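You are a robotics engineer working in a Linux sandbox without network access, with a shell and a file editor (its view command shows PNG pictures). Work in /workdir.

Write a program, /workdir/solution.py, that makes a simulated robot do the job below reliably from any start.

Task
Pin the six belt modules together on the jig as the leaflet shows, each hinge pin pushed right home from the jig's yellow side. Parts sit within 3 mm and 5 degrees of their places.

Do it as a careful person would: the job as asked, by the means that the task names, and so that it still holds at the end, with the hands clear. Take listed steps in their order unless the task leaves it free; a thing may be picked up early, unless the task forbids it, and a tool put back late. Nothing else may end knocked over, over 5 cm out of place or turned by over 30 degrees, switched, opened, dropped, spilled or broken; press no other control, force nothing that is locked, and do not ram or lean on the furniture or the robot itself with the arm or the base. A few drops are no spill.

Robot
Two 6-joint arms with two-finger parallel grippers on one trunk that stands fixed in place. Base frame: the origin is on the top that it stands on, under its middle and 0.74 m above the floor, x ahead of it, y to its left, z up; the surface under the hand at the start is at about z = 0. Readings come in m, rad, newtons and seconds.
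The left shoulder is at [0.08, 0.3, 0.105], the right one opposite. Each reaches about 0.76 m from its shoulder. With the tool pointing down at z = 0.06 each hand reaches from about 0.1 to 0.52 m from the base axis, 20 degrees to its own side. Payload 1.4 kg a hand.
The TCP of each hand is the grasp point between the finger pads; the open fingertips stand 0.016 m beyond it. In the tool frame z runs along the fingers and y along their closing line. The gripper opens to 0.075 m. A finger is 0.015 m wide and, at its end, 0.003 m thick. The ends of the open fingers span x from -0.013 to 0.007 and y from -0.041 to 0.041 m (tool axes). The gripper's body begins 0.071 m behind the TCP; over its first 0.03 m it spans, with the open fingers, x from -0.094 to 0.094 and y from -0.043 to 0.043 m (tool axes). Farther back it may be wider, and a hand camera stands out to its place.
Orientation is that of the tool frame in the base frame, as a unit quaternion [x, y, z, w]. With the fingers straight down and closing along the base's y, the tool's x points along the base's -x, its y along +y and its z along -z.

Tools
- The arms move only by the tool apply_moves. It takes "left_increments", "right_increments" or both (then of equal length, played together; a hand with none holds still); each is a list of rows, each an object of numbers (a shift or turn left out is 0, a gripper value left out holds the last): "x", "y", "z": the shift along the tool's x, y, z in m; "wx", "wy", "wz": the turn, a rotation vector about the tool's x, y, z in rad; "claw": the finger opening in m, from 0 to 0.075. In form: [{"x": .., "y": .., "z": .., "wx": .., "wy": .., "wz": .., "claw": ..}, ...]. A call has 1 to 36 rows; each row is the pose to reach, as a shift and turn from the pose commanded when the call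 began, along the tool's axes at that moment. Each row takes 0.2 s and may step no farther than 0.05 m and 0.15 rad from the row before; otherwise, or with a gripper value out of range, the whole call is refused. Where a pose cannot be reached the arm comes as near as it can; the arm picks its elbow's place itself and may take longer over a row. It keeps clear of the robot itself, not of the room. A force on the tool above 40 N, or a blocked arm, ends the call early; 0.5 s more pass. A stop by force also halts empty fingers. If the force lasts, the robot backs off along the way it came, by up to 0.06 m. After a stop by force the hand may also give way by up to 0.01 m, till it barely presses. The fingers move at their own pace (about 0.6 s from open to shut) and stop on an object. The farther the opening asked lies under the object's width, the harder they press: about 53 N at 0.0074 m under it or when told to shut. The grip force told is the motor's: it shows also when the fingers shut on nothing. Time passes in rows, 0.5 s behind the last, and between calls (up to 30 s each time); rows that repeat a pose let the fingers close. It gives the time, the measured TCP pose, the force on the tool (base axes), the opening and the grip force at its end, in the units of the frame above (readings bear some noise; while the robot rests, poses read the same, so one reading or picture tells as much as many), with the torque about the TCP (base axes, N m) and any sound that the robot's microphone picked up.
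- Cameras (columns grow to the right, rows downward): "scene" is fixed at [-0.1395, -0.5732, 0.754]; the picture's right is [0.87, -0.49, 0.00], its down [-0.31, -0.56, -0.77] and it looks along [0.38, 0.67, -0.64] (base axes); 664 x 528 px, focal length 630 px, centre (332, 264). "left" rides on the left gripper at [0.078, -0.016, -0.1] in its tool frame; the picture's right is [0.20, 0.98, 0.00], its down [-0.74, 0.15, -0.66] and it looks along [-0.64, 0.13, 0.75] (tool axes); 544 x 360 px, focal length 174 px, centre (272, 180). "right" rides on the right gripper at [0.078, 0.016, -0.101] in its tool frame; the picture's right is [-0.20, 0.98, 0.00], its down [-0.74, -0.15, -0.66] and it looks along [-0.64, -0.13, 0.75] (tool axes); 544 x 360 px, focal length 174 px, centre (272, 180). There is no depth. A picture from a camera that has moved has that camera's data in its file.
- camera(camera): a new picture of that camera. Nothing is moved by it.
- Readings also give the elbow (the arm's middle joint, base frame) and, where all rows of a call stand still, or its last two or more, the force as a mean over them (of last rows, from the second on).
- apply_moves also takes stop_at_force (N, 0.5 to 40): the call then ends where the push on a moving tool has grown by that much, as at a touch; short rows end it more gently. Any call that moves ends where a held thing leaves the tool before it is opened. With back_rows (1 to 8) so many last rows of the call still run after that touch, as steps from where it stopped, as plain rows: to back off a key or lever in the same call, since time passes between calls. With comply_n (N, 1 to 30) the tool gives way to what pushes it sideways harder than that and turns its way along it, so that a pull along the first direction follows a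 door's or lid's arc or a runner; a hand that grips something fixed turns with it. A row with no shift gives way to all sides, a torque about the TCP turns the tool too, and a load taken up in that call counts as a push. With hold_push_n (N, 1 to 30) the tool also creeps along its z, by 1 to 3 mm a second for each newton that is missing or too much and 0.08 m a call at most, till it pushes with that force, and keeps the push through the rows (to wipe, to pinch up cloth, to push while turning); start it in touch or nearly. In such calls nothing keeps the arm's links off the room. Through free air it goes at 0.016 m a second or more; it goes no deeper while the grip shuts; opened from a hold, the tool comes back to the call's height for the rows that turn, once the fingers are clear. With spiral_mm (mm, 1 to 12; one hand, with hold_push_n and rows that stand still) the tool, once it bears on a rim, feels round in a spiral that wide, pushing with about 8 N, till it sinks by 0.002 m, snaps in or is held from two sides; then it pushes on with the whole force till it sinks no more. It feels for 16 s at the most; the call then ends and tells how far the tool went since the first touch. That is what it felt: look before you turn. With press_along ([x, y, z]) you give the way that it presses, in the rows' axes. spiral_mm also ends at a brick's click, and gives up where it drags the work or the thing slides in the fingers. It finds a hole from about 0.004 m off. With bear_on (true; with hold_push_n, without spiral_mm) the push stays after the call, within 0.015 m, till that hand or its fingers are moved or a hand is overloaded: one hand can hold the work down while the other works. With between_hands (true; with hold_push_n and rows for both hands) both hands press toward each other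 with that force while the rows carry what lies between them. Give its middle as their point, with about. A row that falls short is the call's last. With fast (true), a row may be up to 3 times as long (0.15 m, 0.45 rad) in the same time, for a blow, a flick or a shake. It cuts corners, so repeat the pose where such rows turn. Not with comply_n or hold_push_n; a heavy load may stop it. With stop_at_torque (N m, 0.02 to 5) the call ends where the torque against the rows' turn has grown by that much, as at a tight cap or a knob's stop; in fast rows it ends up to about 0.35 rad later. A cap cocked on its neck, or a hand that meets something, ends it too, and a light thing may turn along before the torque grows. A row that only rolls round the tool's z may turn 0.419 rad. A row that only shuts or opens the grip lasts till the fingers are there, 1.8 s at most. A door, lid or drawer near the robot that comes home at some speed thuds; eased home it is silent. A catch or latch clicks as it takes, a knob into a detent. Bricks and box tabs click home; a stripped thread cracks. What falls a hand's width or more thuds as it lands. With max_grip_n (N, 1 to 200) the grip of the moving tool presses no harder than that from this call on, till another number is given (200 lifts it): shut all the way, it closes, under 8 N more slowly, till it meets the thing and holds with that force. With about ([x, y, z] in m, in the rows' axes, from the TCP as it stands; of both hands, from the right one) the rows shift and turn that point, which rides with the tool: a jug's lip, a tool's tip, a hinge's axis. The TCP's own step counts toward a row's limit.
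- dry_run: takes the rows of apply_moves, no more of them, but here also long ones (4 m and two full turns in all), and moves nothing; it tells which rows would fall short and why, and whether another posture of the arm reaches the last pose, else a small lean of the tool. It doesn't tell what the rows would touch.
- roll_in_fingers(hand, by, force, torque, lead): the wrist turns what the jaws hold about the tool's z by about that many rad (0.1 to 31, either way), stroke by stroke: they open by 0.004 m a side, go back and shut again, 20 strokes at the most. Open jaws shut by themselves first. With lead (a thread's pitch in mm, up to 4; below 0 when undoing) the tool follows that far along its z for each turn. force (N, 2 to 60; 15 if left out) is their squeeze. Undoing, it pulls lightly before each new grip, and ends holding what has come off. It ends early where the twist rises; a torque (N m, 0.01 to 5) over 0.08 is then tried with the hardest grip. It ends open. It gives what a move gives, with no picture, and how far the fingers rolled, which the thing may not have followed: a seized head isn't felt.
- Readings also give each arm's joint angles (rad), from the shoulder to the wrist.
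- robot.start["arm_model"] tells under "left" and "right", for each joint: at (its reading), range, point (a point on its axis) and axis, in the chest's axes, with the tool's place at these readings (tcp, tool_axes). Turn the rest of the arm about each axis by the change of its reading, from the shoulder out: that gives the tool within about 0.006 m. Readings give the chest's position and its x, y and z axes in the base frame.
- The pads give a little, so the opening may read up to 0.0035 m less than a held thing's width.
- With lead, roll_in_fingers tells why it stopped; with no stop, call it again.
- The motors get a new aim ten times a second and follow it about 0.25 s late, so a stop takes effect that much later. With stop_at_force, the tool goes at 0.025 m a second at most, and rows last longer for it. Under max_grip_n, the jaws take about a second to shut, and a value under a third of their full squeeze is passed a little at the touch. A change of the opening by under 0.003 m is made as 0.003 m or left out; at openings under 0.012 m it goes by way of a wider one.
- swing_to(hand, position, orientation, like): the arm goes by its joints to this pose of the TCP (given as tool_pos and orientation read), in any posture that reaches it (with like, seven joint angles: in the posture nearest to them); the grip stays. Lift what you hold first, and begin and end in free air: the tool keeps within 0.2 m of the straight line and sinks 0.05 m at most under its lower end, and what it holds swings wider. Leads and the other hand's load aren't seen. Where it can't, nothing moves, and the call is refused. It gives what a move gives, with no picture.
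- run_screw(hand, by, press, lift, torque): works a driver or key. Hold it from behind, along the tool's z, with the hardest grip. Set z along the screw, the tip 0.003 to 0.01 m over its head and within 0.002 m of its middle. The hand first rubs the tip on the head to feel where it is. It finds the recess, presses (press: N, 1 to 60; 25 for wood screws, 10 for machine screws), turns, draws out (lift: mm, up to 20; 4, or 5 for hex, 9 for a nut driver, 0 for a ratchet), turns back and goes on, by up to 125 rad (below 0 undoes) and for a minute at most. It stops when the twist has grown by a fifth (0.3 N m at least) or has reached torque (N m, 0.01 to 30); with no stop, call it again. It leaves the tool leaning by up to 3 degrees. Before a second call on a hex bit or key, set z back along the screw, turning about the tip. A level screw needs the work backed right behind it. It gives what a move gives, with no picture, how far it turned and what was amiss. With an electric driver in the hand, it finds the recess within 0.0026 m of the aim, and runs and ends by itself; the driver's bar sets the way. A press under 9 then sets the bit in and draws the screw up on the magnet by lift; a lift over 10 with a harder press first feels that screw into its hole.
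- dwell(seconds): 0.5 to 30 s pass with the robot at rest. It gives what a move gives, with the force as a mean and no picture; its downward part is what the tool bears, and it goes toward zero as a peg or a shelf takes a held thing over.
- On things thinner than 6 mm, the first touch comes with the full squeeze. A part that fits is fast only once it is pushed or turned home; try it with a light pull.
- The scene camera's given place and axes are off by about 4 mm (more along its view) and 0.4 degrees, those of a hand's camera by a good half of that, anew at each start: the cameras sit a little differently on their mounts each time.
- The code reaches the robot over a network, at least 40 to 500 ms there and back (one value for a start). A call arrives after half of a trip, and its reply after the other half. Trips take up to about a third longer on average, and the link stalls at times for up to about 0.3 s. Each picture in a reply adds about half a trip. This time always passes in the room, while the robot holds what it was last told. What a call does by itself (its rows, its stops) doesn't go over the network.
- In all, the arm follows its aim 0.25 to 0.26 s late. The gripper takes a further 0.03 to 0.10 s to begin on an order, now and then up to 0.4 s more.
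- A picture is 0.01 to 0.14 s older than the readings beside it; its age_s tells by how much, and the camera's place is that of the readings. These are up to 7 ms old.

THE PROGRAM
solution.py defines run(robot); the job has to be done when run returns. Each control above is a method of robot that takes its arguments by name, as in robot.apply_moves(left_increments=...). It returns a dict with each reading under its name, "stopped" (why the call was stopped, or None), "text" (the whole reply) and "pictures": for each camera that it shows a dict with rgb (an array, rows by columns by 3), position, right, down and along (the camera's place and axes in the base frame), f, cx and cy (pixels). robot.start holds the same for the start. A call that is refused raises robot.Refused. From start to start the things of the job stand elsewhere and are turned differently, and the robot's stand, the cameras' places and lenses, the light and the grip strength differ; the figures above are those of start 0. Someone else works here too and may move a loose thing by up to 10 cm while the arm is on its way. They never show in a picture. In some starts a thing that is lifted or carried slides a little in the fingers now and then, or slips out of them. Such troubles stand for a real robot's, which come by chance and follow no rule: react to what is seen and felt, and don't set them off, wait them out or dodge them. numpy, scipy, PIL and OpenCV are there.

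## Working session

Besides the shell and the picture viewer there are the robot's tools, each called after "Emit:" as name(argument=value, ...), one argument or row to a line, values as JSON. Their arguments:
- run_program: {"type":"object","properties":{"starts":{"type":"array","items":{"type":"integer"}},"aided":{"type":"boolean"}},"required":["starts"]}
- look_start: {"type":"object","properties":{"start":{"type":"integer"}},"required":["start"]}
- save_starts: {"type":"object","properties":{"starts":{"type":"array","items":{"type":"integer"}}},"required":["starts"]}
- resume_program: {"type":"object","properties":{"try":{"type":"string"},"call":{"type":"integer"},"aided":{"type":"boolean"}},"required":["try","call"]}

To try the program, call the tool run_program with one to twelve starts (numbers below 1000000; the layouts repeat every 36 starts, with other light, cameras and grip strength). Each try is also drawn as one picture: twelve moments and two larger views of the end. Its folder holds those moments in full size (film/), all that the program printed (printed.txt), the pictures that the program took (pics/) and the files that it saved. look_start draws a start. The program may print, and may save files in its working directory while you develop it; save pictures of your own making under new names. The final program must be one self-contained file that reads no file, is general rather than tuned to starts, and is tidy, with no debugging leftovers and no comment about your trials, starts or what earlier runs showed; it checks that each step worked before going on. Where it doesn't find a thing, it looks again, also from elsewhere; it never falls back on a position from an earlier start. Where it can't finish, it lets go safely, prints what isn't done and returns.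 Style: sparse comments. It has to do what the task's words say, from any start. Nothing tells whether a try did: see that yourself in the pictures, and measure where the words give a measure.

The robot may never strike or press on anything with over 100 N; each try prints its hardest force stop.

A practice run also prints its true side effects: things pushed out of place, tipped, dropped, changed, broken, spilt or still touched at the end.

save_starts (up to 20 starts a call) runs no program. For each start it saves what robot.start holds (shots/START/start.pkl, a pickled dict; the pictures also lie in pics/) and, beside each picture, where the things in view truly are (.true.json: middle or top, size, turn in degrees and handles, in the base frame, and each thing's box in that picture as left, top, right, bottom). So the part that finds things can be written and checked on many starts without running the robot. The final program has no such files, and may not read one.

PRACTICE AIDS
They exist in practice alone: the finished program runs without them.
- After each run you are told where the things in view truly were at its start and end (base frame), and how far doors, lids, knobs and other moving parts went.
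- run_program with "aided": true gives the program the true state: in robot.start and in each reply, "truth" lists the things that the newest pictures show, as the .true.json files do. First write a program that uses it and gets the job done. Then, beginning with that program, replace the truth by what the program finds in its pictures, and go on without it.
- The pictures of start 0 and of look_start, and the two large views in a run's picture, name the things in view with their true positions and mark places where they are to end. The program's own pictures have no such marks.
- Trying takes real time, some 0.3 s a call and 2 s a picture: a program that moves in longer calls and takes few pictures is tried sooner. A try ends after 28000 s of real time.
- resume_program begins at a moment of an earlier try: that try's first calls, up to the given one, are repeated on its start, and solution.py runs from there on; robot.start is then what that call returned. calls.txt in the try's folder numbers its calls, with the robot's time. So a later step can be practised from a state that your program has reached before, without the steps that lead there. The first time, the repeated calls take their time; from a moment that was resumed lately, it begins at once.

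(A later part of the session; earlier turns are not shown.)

```bash
cd /workdir && ls && wc -l src/*.py && cat src/a_head.py src/b_arm.py src/c_shapes.py
```

```text
build.sh
cal.py
pics
runs
shots
solution.py
src
start0
tmp
   58 src/a_head.py
   64 src/b_arm.py
  128 src/c_shapes.py
  111 src/d_belief.py
  289 src/e_view.py
  221 src/f_motion.py
  185 src/g_scene.py
  146 src/h_job.py
   52 src/y_dev.py
   12 src/z_run.py
 1266 total
import itertools

import cv2
import numpy as np
from scipy.spatial import ConvexHull
from scipy.spatial.transform import Rotation

X, Y, Z = np.eye(3)


# ---------------------------------------------------------------- poses

def rot(vector):
    return cv2.Rodrigues(np.asarray(vector, float))[0]


def rotvec(matrix):
    return Rotation.from_matrix(matrix).as_rotvec()


def pose(p=(0, 0, 0), R=np.eye(3)):
    T = np.eye(4)
    T[:3, :3], T[:3, 3] = R, p
    return T


def inv(T):
    return pose(-T[:3, :3].T @ T[:3, 3], T[:3, :3].T)


def carry(T, points):
    points = np.asarray(points)
    return points @ T[..., :3, :3].swapaxes(-1, -2) + (T[..., None, :3, 3] if points.ndim > 1 else T[..., :3, 3])


def nudged(T, step):
    return pose(T[:3, 3] + step[:3], rot(step[3:]) @ T[:3, :3])


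def gap(A, B):
    """The shift and turn, in base axes, that take pose A to pose B."""
    return np.r_[B[:3, 3] - A[:3, 3], rotvec(B[:3, :3] @ A[:3, :3].T)]


def skew(v):
    return np.array([[0, -v[2], v[1]], [v[2], 0, -v[0]], [-v[1], v[0], 0]])


def norm(v):
    return np.linalg.norm(v, axis=-1)


def unit(v):
    return v / np.maximum(norm(v), 1e-12)[..., None]


def dot(a, b):
    return (a * b).sum(-1)


# ---------------------------------------------------------------- kinematics
# Joint values are those of the left arm; the right arm is its mirror image.

SIDE = {"left": 1, "right": -1}
LOW = np.array([-2.583, -1.536, 0.035, -1.536, 0.035, -2.059])
HIGH = np.array([3.019, 2.059, 3.054, 1.536, 3.107, 2.059])
OFFSETS = np.array([[.06, .3, 0], [.02, 0, .105], [0, 0, .264], [-.06, 0, .245], [0, 0, .074], [0, 0, .1663]])
AXES = np.array([-Z, Y, Y, Y, -X, -Z])
ZEROS = np.array([0, 0, 0, 0, np.pi / 2, 0])
TCP_OFFSET = 0.044
DOWN = np.diag([-1., 1., -1.])


def link_frames(hand, q):
    """Frames of the six links for joint values (..., 6); the last one is the tool's."""
    q = np.asarray(q) - ZEROS
    frames, T = [], np.eye(4)
    for j, (offset, axis) in enumerate(zip(OFFSETS, AXES)):
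        K, angle = skew(axis), q[..., j, None, None]
        step = np.tile(pose(offset), q.shape[:-1] + (1, 1))
        step[..., :3, :3] += np.sin(angle) * K + (1 - np.cos(angle)) * (K @ K)
        T = T @ step
        frames.append(T)
    frames[-1] = T @ pose(TCP_OFFSET * X)
    mirror = np.array([1, SIDE[hand], 1, 1])
    return np.stack(frames, -3) * np.outer(mirror, mirror)


def tool_pose(hand, q):
    return link_frames(hand, q)[..., 5, :, :]


def joints_for(hand, T):
    """Joint values for tool poses (..., 4, 4); NaN where the arm is too short."""
    mirror = np.array([1, SIDE[hand], 1, 1])
    T = T * np.outer(mirror, mirror)
    x, y, z, p = np.moveaxis(T[..., :3, :], -1, 0)
    wrist = p - OFFSETS[5, 2] * z - TCP_OFFSET * x - OFFSETS[0]
    heading = np.arctan2(wrist[..., 1], wrist[..., 0])
    out = np.stack([np.cos(heading), np.sin(heading), 0 * heading], -1)
    across = np.cross(Z, out)
    pitch = np.arctan2(dot(z, out), z[..., 2]) % (2 * np.pi)
    u = dot(wrist, out) - OFFSETS[4, 2] * np.sin(pitch) - OFFSETS[1, 0]
    v = wrist[..., 2] - OFFSETS[4, 2] * np.cos(pitch) - OFFSETS[1, 2]
    upper, fore = norm(OFFSETS[2:4])
    with np.errstate(invalid="ignore"):
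        bend = np.arccos((u * u + v * v - upper ** 2 - fore ** 2) / (2 * upper * fore))
    shoulder = np.arctan2(u, v) - np.arctan2(fore * np.sin(bend), upper + fore * np.cos(bend))
    elbow = bend + np.arctan2(-OFFSETS[3, 0], OFFSETS[3, 2])
    return np.stack([-heading, shoulder, elbow, pitch - shoulder - elbow,
                     np.arccos(np.clip(-dot(z, across), -1, 1)),
                     np.arctan2(-dot(x, across), dot(y, across))], -1)


def slack(q):
    """How far the joints are from their limits, in rad."""
    return np.nan_to_num(np.minimum(q - LOW, HIGH - q), nan=-1).min(-1)


def jacobian(hand, q):
    T = tool_pose(hand, q)
    return np.stack([gap(T, moved) for moved in tool_pose(hand, q + 1e-5 * np.eye(6))], 1) / 1e-5


# ---------------------------------------------------------------- shapes (drawn in mm)

MM = 0.001
TABLE, WHITE, BLUE, YELLOW, ORANGE, DARK, STEEL, OTHER = range(8)


def box(x0, x1, y0, y1, z0, z1):
    return np.array(list(itertools.product((x0, x1), (y0, y1), (z0, z1))), float)


def lathe(profile, y=0.0, sides=16):
    angles = (np.arange(sides) + .5) * 2 * np.pi / sides
    return np.array([(x, y + 1.006 * r * np.cos(a), 1.006 * r * np.sin(a)) for x, r in profile for a in angles])


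class Solid:
    """A convex piece of one colour."""

    def __init__(self, corners, colour, outlined=True):
        self.corners, self.colour, self.edges = corners * MM, colour, []
        hull = ConvexHull(self.corners)
        self.planes = np.unique(hull.equations.round(7), axis=0)
        self.centre = self.corners.mean(0)
        self.radius = norm(self.corners - self.centre).max()
        normals = hull.equations[:, :3]
        for i, k in itertools.product(range(len(normals) * outlined), range(3)):
            j = hull.neighbors[i, k]
            if j > i and normals[i] @ normals[j] < .9999:
                self.edges.append((*self.corners[np.delete(hull.simplices[i], k)], normals[i], normals[j]))

    def outside(self, points):
        """A lower bound of the distance; below zero inside."""
        beyond = norm(np.maximum(np.maximum(self.corners.min(0) - points, points - self.corners.max(0)), 0))
        return np.maximum((points @ self.planes[:, :3].T + self.planes[:, 3]).max(-1), np.where(beyond > 0, beyond, -1))

    def entry(self, origin, rays):
        slope = rays @ self.planes[:, :3].T
        with np.errstate(divide="ignore", invalid="ignore"):
            t = -(self.planes[:, :3] @ origin + self.planes[:, 3]) / slope
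        near, far = np.where(slope < 0, t, 0).max(1), np.where(slope > 0, t, np.inf).min(1)
        return np.where(near < far - 1e-4, near, np.inf)


class Shape:
    """Solids with sample points on their edges, and coarser blocks to keep clear of."""

    def __init__(self, solids, blocks=(), spacing=1.5 * MM):
        self.solids, self.blocks = solids, [Solid(b, OTHER, False) for b in blocks]
        self.corners = np.vstack([s.corners for s in solids])
        samples = [np.zeros((0, 13))]
        for solid in solids:
            twins = [s for s in solids if s is not solid and s.colour == solid.colour]
            rows = [np.r_[a + (b - a) * (k + .5) / n, unit(b - a), n1, n2, norm(b - a) / n]
                    for a, b, n1, n2 in solid.edges for n in [round(norm(b - a) / spacing)] for k in range(n)]
            rows = np.reshape(rows, (-1, 13))
            for twin in twins:
                rows = rows[twin.outside(rows[:, :3]) > 1e-5]
            samples.append(rows)
        self.points, self.tangents, self.faces_a, self.faces_b, lengths = np.split(np.vstack(samples), [3, 6, 9, 12], 1)
        self.lengths = lengths[:, 0]


def module_shape(colour):
    """x runs along the hinges; the origin is the middle of the slot."""
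    solids, blocks = [], [box(-27.5, 27.5, -10.2, 10.2, -8, 8)]
    for turn in ([1, 1, 1], [-1, -1, 1]):
        solids += [Solid(box(11, 27.5, -10.2, 10.2, -7.9, 7.9) * turn, colour),
                   Solid(box(-11, 11, 5, 10.2, -7.9, 7.9) * turn, colour)]
        for x in (23.3, 4.65, -14.):
            solids += [Solid(lathe([(x - 4.2, 7.6), (x + 4.2, 7.6)], 19.1) * turn, colour),
                       Solid(box(x - 4.2, x + 4.2, 10.2, 19.1, -7.45, 7.45) * turn, colour, False)]
        blocks.append(lathe([(-18.2, 7.8), (27.5, 7.8)], 19.1, 8) * turn)
    if colour == BLUE:
        blocks.append(box(-26.8, 26.8, -2.3, 2.3, 7.9, 35.9))
        solids.append(Solid(blocks[-1], colour))
    return Shape(solids, blocks)


def jig_shape():
    blocks = [box(-29.6, 29.6, -149.7, 149.7, 0, 5.1), box(-17.9, 17.9, -124.6, 124.6, 5.1, 35.2)]
    solids = [Solid(b, DARK) for b in blocks]
    solids += [Solid(box(-29.7, -17.9, -125, 125, 5.1, 5.3), YELLOW), Solid(box(-18.1, -17.9, -125, 125, 5.7, 29.5), YELLOW)]
    for y in PEGS / MM:
        peg = np.vstack([box(-10.5, 10.5, -4.5, 4.5, 35.2, 43.2), box(-8.65, 8.65, -2.7, 2.7, 49.4, 49.4)])
        solids.append(Solid(peg + y * Y, STEEL))
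    return Shape(solids, blocks + [box(-10.5, 10.5, -99.5, 99.5, 35.2, 49.4)], 2 * MM)


def pin_shape():
    """x runs from the head to the tip."""
    head, shaft = [(-34, 6), (-22, 6)], [(-22, 2.58), (28, 2.58), (34, 1.2)]
    return Shape([Solid(lathe(head), ORANGE), Solid(lathe(shaft, sides=12), STEEL)],
                 [lathe(head, sides=8), lathe(shaft, sides=8)], 1.0 * MM)


def rack_shape():
    blocks = [box(-23.5, 23.5, -104.4, 104.4, 0, 4.5), box(-23.5, -17.5, -104.4, 104.4, 4.5, 18),
              box(17.5, 23.5, -104.4, 104.4, 4.5, 18)]
    return Shape([Solid(b, DARK) for b in blocks], blocks, 2 * MM)


def leaflet_shape():
    """The printed side faces -x; the origin is the middle of its foot."""
    prism = np.array([(x, y, z) for y in (-210, 210) for x, z in ((0, 0), (193, 0), (116, 265), (108, 265))], float)
    return Shape([Solid(prism, OTHER, False)], [prism])


def finger_shape(side):
    """In the tool's axes, with the pad at y = 0."""
    cuts = [[(6, 0, 14.2), (6, 2.7, 14.2), (-5.8, 0, 13.3), (-5.8, 2.7, 13.3)],
            [(6.4, .7, -12.8), (6.4, 7.3, -12.8), (-29.6, .9, -12.8), (-29.6, 3.6, -12.8)],
            [(6.4, 3.4, -54.5), (6.4, 24.8, -54.5), (-57.5, 2.3, -54.5), (-57.5, 5, -54.5)]]
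    solids = [Solid(np.array(a + b) * [1, side, 1], DARK) for a, b in zip(cuts, cuts[1:])]
    return Shape(solids + [Solid(box(-60, 8, 1, 27, -71, -54.5) * [1, side, 1], DARK, False)], spacing=2 * MM)


PEGS = (2.5 - np.arange(6)) * 38 * MM
HINGES = (PEGS[1:] + PEGS[:-1]) / 2
BELT = (WHITE, BLUE, WHITE, WHITE, BLUE, WHITE)     # the leaflet's order, from the left
BELT_HEIGHT, BELT_HALF_WIDTH, MODULE_HALF_HEIGHT = 43.2 * MM, 27.5 * MM, 8 * MM
PIN_HALF, PIN_NECK, HEAD_MIDDLE, HEAD_RADIUS = 34 * MM, -22 * MM, -28 * MM, 6 * MM
CRADLES = np.array([(-3.4, y, 21) for y in (86, 41, 0, -45, -86)]) * MM

SHAPES = {WHITE: module_shape(WHITE), BLUE: module_shape(BLUE), ORANGE: pin_shape(), "jig": jig_shape(),
          "rack": rack_shape(), "leaflet": leaflet_shape(), "finger+": finger_shape(1), "finger-": finger_shape(-1),
          "palm": Shape([Solid(box(-94, 12, -45, 45, -92, -57), DARK, False)])}
```

```bash
cd /workdir && cat src/d_belief.py src/e_view.py
```

```text
# ---------------------------------------------------------------- what is believed to be where

class Unknown:
    """Six numbers of the belief."""

    def __init__(self, world, value, sigma):
        self.world, self.value = world, value
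        self.slot = slice(len(world.cov), len(world.cov) + 6)
        world.cov = np.pad(world.cov, (0, 6))
        world.unknowns.append(self)
        self.forget(sigma)

    def forget(self, sigma):
        self.fade(0.0, sigma)

    def fade(self, kept, sigma):
        cov = self.world.cov
        cov[self.slot] *= kept
        cov[:, self.slot] *= kept
        self.doubt(np.sqrt(1 - kept ** 2) * np.asarray(sigma))

    def doubt(self, sigma):
        self.world.cov[self.slot, self.slot] += np.diag(np.square(sigma))

    def shift(self, step):
        self.value = self.value + step


class Body(Unknown):
    """A pose on a parent (a body, an arm, or None for the table), uncertain in its own axes."""

    def __init__(self, world, kind, T, sigma, parent=None):
        super().__init__(world, T, sigma)
        self.kind, self.parent, self.present = kind, parent, kind is not None

    @property
    def shape(self):
        return SHAPES[self.kind]

    @property
    def pose(self):
        return self.value if self.parent is None else self.parent.pose @ self.value

    @property
    def place(self):
        return self.pose[:3, 3]

    def put(self, T, sigma, parent=None):
        self.value, self.parent, self.present = T, parent, True
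        self.forget(sigma)

    def shift(self, step):
        self.value = self.value @ pose(step[:3], rot(step[3:]))

    def sway(self):
        """How the body moves, as a twist about the base origin, with each number of the belief."""
        H = np.zeros((6, len(self.world.cov))) if self.parent is None else self.parent.sway()
        H[:, self.slot] += twist_at(self.place) @ np.kron(np.eye(2), self.pose[:3, :3])
        return H


def twist_at(point):
    A = np.eye(6)
    A[:3, 3:] = skew(point)
    return A


def spread(along, up, tilt, yaw):
    return np.array([along, along, up, tilt, tilt, yaw])


class World:
    def __init__(self):
        self.cov, self.unknowns, self.arms = np.zeros((0, 0)), [], []

    @property
    def bodies(self):
        return [u for u in self.unknowns if isinstance(u, Body) and u.present]

    def shift(self, step):
        for unknown in self.unknowns:
            if step[unknown.slot].any():
                unknown.shift(step[unknown.slot])

    def save(self):
        return self.cov.copy(), [dict(vars(u)) for u in self.unknowns]

    def restore(self, saved):
        self.cov = saved[0].copy()
        for unknown, state in zip(self.unknowns, saved[1]):
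            vars(unknown).update(state)


def cast(bodies, origin, rays):
    """For unit rays: the distance to what is hit first, its colour and its number in bodies (-1: none)."""
    with np.errstate(divide="ignore"):
        depth = np.where(rays[:, 2] < 0, (-MM - origin[2]) / rays[:, 2], 9.0)
    colour, owner = np.where(rays[:, 2] < 0, TABLE, OTHER), np.full(len(rays), -1)
    for number, body in enumerate(bodies):
        T = inv(body.pose)
        start, local = carry(T, origin), rays @ T[:3, :3].T
        for solid in body.shape.solids:
            toward = solid.centre - start
            near = np.flatnonzero((local @ toward) ** 2 > toward @ toward - solid.radius ** 2)
            if len(near):
                entry = solid.entry(start, local[near])
                first = entry < depth[near]
                depth[near[first]], colour[near[first]], owner[near[first]] = entry[first], solid.colour, number
    return depth, colour, owner


# ---------------------------------------------------------------- pictures

def ramp(value, zero, one):
    return np.clip((value - zero) / (one - zero), 0, 1)


def table_colour(images):
    pixels = np.vstack([image.reshape(-1, 3)[::7] for image in images]) + 4.0
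    red, blue = np.log(pixels[:, 1] / pixels[:, 0]), np.log(pixels[:, 1] / pixels[:, 2])
    green = (pixels[:, 1] > 45) & (red > .05) & (blue > 0) & (red + blue > .25) & (red + blue < 1.2)
    return np.median(pixels[green], 0) - 4 if green.sum() > 500 else np.array([102., 123., 105.])


def colour_maps(rgb, table):
    """How well each pixel suits each colour, judged against the table's green."""
    logs = np.log((cv2.GaussianBlur(rgb.astype(np.float32), (0, 0), .6) + 8) / np.float32(table + 8))
    a, b, light = logs[..., 0] - logs[..., 1], logs[..., 2] - logs[..., 1], logs.mean(-1)
    blue, orange = ramp(b - a, .2, .45), ramp(a, .42, .6) * ramp(b, .15, 0)
    yellow = ramp(b, -.12, -.35) * (1 - orange) * ramp(a, .1, .2)
    plain = np.clip(1 - blue - orange - yellow, 0, 1)
    green = plain * ramp(a + b, .21, .11) * ramp(light, -1.2, -.7) * ramp(light, .65, .45)
    grey = plain - green
    return np.stack([green, grey * ramp(light, -.9, .1), blue, yellow, orange, grey * ramp(light, .1, -.4),
                     grey + .4 * green, np.full_like(a, .5)])


class View:
    """A picture with the camera that took it and how the arms stood."""

    def __init__(self, world, camera, picture, table):
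        self.world, self.camera, self.rgb = world, camera, picture["rgb"]
        self.focal, self.centre = picture["f"], np.array([picture["cx"], picture["cy"]]) - .5
        self.size = np.array(self.rgb.shape[1::-1])
        self.postures = [(arm.read, arm.width) for arm in world.arms]
        self.maps = colour_maps(self.rgb, table)
        root = np.sqrt(self.rgb.astype(np.float32) / 255)
        light = root @ np.float32([.3, .59, .11])
        self.tones = np.dstack([light, root[..., 0] - light, root[..., 2] - light])
        self.blurred = {}
        self.open = self.unhidden()

    def recall(self):
        for arm, posture in zip(self.world.arms, self.postures):
            arm.assume(*posture)

    def pixels(self, seen):
        return seen[..., :2] / np.maximum(seen[..., 2:], .005) * self.focal + self.centre

    def project(self, points):
        return self.pixels(carry(inv(self.camera.pose), points))

    def rays(self, uv):
        return unit(np.c_[(uv - self.centre) / self.focal, np.ones(len(uv))]) @ self.camera.pose[:3, :3].T

    def ground(self, uv, height):
        """Where a pixel's ray meets a level plane."""
        ray, origin = self.rays(np.array([uv]))[0], self.camera.place
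        return origin + ray * (height - origin[2]) / min(ray[2], -.02)

    def inside(self, uv, border=0):
        return ((uv >= border) & (uv <= self.size - 1 - border)).all(-1)

    def at(self, image, uv, *layer):
        u, v = np.moveaxis(np.clip(uv + .5, 0, self.size - 1).astype(np.int32), -1, 0)
        return image[(*layer, v, u)]

    def soft(self, blur):
        if blur not in self.blurred:
            self.blurred[blur] = np.stack([cv2.GaussianBlur(m, (0, 0), blur) for m in self.maps]) if blur else self.maps
        return self.blurred[blur]

    def outline(self, body):
        mask = np.zeros(self.rgb.shape[:2], np.uint8)
        T = inv(self.camera.pose) @ body.pose
        for solid in body.shape.solids:
            seen = carry(T, solid.corners)
            if seen[:, 2].max() > .01:
                cv2.fillConvexPoly(mask, cv2.convexHull(self.pixels(seen).round().astype(np.int32)), 1)
        return mask

    def unhidden(self):
        """Where no arm but the camera's own gripper may stand in the way."""
        mask = np.ones(self.rgb.shape[:2], np.uint8)
        balls = [TRUNK] + [arm.balls(arm.q)[:LINK_BALLS if arm is self.camera.parent else None] for arm in self.world.arms]
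        for *place, radius in np.vstack(balls):
            seen = carry(inv(self.camera.pose), place)
            if seen[2] > 1.2 * radius:
                rim = cv2.convexHull(self.pixels(seen + radius * BALL).round().astype(np.int32))
                cv2.fillConvexPoly(mask, rim, 0)
        return mask > 0

    def beyond_gripper(self, group=()):
        """The open part of the picture, less the own gripper and its load unless these are looked at."""
        arm, mask = self.camera.parent, self.open
        if arm is not None and not any(body.parent is arm for body in group):
            for body in self.world.bodies:
                if body.parent is arm:
                    mask = mask & (cv2.dilate(self.outline(body), np.ones((3, 3))) == 0)
        return mask

    def blobs(self, colour, height, least):
        """Patches of a colour as (place, area, share of table around), reckoned on a level plane."""
        free = self.beyond_gripper()
        strong = self.maps[colour] > (.75 if colour == WHITE else .5)
        mask = cv2.morphologyEx((strong & free).astype(np.uint8), cv2.MORPH_CLOSE, np.ones((3, 3)))
        _, _, stats, middles = cv2.connectedComponentsWithStats(mask)
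        found = []
        for pixels, uv in zip(stats[1:, 4], middles[1:]):
            if pixels >= 4:
                place, right, down = (self.ground(uv + step, height) for step in ([0, 0], [1, 0], [0, 1]))
                area = pixels * norm(np.cross(right - place, down - place))
                if area > least and -.1 < place[0] < .75 and abs(place[1]) < .9:
                    ring = self.project(place * [1, 1, 0] + .05 * RING)
                    ring = ring[self.inside(ring) & self.at(free, ring)]
                    found.append((place, area, self.at(self.maps[TABLE], ring).sum() / max(len(ring), 1)))
        return found


RING = np.array([(np.cos(a), np.sin(a), 0) for a in np.arange(24) * np.pi / 12])
BALL = unit(np.array([p for p in itertools.product((-1, 0, 1), repeat=3) if any(p)], float))


class Fit:
    """Brings the belief about a group of bodies into line with one picture."""

    def __init__(self, view, group):
        self.view, self.group, self.world = view, group, view.world
        self.others = [body for body in self.world.bodies if body not in group]
        self.open = view.beyond_gripper(group)
        self.step = np.zeros(len(self.world.cov))
        self.rng = np.random.default_rng(0)

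    def move(self, step):
        self.world.shift(step)
        self.step += step

    def patches(self, count):
        """Points on the group and just around it, with the colours that they should show."""
        view, origin = self.view, self.view.camera.place
        shape = np.max([view.outline(body) for body in self.group], 0)
        rim = int(np.clip(np.sqrt(shape.sum()) / 7, 2, 12))
        v, u = np.nonzero(cv2.dilate(shape, cv2.getStructuringElement(cv2.MORPH_ELLIPSE, (2 * rim + 1,) * 2)))
        rays = view.rays(np.c_[u, v][self.rng.permutation(len(u))[:count]])
        depth, colour, owner = cast(self.group, origin, rays)
        own = owner >= 0
        if own.sum() < 8:
            return None
        nearest = (rays @ rays[own].T).argmax(1)
        depth = np.where(own, depth, np.minimum(depth, depth[own][nearest]))
        behind, backdrop, _ = cast(self.others, origin, rays)
        keep = (behind > depth - MM) & (own | (backdrop != OTHER))
        colour = np.where(own, colour, backdrop)[keep]
        kinds = colour + 8 * own[keep]
        weight = np.bincount(kinds)[kinds] ** -.5
        return (origin + rays * depth[:, None])[keep], colour, weight / max(weight.sum(), 1e-9), own[keep]

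    def agreement(self, uv, colour, weight, blur):
        seen = weight * (self.view.inside(uv) & self.view.at(self.open, uv))
        return (dot(seen, self.view.at(self.view.soft(blur), uv, colour)) + .35 * (1 - seen.sum(-1))), seen.sum(-1)

    def search(self, tries):
        """Cross-entropy search on the colours, within the present doubt."""
        view = self.view
        H = self.group[0].sway() - view.camera.sway()
        values, vectors = np.linalg.eigh(H @ self.world.cov @ H.T)
        vectors, roots = vectors[:, values > 1e-12], np.sqrt(values[values > 1e-12])
        to_state = self.world.cov @ H.T @ vectors / roots
        where, scatter = np.zeros(len(roots)), 1.3 * np.eye(len(roots))
        for _ in range(3):
            found = self.patches(600)
            if found is None or not len(found[0]):
                return
            points, colour, weight, _ = found
            T, twists = inv(view.camera.pose), (vectors * roots).T
            flow = np.float32((twists[:, None, :3] + np.cross(twists[:, None, 3:], points)) @ T[:3, :3].T)
            seen, best = np.float32(carry(T, points)), np.zeros(len(roots))
            for _ in range(4):
                steps = best + self.rng.normal(size=(tries, len(roots))) @ scatter.T
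                steps[0] = best
                uv = view.pixels(seen + np.tensordot(np.float32(steps), flow, 1))
                reach = np.median(norm(uv - uv[0]))
                if reach < .8:
                    break
                score = self.agreement(uv, colour, weight, int(2 ** np.clip(np.log2(reach / 4) // 1, -1, 3)))[0]
                elite = steps[np.argsort(.002 * dot(steps + where, steps + where) - score)[:tries // 14]]
                best = elite[:len(elite) // 2].mean(0)
                scatter = np.linalg.cholesky(.8 * np.atleast_2d(np.cov(elite.T)) + .2 * scatter @ scatter.T)
                tries = min(tries, 250)
            self.move(to_state @ best)
            where += best
            if reach < .8:
                return

    def edges(self):
        """Per body, the edge samples in sight and the colours on their two sides."""
        view, origin, found = self.view, self.view.camera.place, []
        for body in self.group:
            shape, T = body.shape, body.pose
            sight = shape.points - carry(inv(T), origin)
            a, b = dot(shape.faces_a, sight) < 0, dot(shape.faces_b, sight) < 0
            ahead = (carry(T, shape.points) - origin) @ view.camera.pose[:3, 2] > .02
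            index = np.flatnonzero(ahead & ((a != b) | (a & b & (dot(shape.faces_a, shape.faces_b) < .85))))
            uv = self.lay(body, index)[1]
            index = index[view.inside(uv, 4) & view.at(self.open, uv)]
            points, uv, normal, length = self.lay(body, index)
            rays = view.rays(np.vstack([uv, uv - 1.3 * normal, uv + 1.3 * normal]))
            depth, colour, owner = (x.reshape(3, -1) for x in cast(self.group + self.others, origin, rays))
            distance = norm(points - origin)
            crowded = ((owner[1:] >= len(self.group)) & (depth[1:] < distance - 3 * MM)).any(0)
            keep = (depth[0] > distance - .8 * MM) & ~crowded
            found.append((body, index[keep], colour[1:, keep], np.minimum(length[keep], 3)))
        return found

    def lay(self, body, index):
        shape, T = body.shape, body.pose
        points = carry(T, shape.points[index])
        uv = self.view.project(points)
        along = (self.view.project(points + 1e-4 * shape.tangents[index] @ T[:3, :3].T) - uv) / 1e-4
        return points, uv, unit(along)[:, ::-1] * [1, -1], norm(along) * shape.lengths[index]

    def trace(self, uv, normal, colours, reach):
        """The likeliest edge on each normal, and the trust in it."""
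        view, offsets = self.view, np.arange(-reach - 1, reach + 1.01, .5)
        line, profile = uv[:, None] + offsets[:, None] * normal[:, None], 0
        for side in (-.8, 0, .8):
            spots = np.float32(line + side * normal[:, None, ::-1] * [-1, 1])
            profile += cv2.remap(view.tones, spots[..., 0], spots[..., 1], cv2.INTER_LINEAR, borderMode=cv2.BORDER_REPLICATE) / 3
        slope, offsets = norm(profile[:, 3:] - profile[:, :-3]), offsets[1:-2] + .25
        before, here, after = slope[:, :-2], slope[:, 1:-1], slope[:, 2:]
        offsets = offsets[1:-1] + .25 * np.clip((before - after) / np.minimum(before - 2 * here + after, -1e-6), -1, 1)
        suits = 1
        for colour, side in zip(colours, (-1.6, 1.6)):
            spots = uv[:, None] + (offsets + side)[..., None] * normal[:, None]
            suits = suits * (.2 + .8 * view.at(view.maps, spots, colour[:, None]))
        trust = ((here >= before) & (here > after)) * ramp(here, .02, .08) * np.sqrt(suits)
        pick = np.arange(len(uv)), (trust * np.exp(-.5 * (offsets / (.6 * reach)) ** 2)).argmax(1)
        return uv + offsets[pick][:, None] * normal, trust[pick]

    def refine(self, reaches):
        """Iterated Kalman update on the edges; gives the share of them that were found."""
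        view, cov = self.view, self.world.cov
        for k, reach in enumerate(reaches):
            if k in (0, len(reaches) - 2):
                edges = [edge for edge in self.edges() if len(edge[1])]
            marks = []
            for body, index, colours, length in edges:
                _, uv, normal, _ = self.lay(body, index)
                target, trust = self.trace(uv, normal, colours, reach)
                border = np.where(colours[0] != colours[1], 1, .5 if reach < 3 else .1)
                marks.append((body, index, target, normal, trust, length * border))
            for _ in range(2):
                A, b, self.found = np.zeros_like(cov), np.zeros(len(cov)), {}
                T, own = view.camera.pose, view.camera.sway()
                for body, index, target, normal, trust, length in marks:
                    points = carry(body.pose, body.shape.points[index])
                    seen = carry(inv(T), points)
                    miss = dot(target - view.pixels(seen), normal)
                    pull = np.c_[normal, -dot(normal, seen[:, :2]) / seen[:, 2]] * view.focal / seen[:, 2:] @ T[:3, :3].T
                    J, H = np.c_[pull, np.cross(points, pull)], body.sway() - own
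                    weight = length * trust / (1 + (miss / (.33 * reach)) ** 2) / EDGE_NOISE ** 2
                    A += H.T @ (J.T * weight @ J) @ H
                    b += H.T @ (J.T @ (weight * miss))
                    self.found[body] = np.array([dot(length, np.minimum(2 * trust, 1) * (abs(miss) < .8)), length.sum()])
                gain = np.linalg.solve(np.eye(len(cov)) + cov @ A, cov)
                self.move(gain @ (b + A @ self.step) - self.step)
        self.world.cov = (gain + gain.T) / 2
        hits, self.length = sum(self.found.values(), np.zeros(2))
        return hits / max(self.length, 30)

    def run(self, tries=250):
        """Fits, and gives a score from 0 to 1."""
        if tries:
            self.search(tries)
        self.edge_score = self.refine((4, 3, 2, 1.5))
        found, self.colour_score, self.seen = self.patches(1200), 0.0, 0.0
        if found is not None and len(found[0]):
            points, colour, weight, own = found
            uv = self.view.project(points)
            scores = []
            for part in (own, ~own):
                seen = weight * part * self.view.at(self.open, uv)
                scores.append((dot(seen, self.view.at(self.view.maps, uv, colour)) + 1e-4) / (seen.sum() + 2e-4))
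            self.colour_score = min(scores[0], np.mean(scores))
        return np.sqrt(self.edge_score * self.colour_score)


EDGE_NOISE = 2.0    # px, for one px of edge; generous, since neighbours err alike
```

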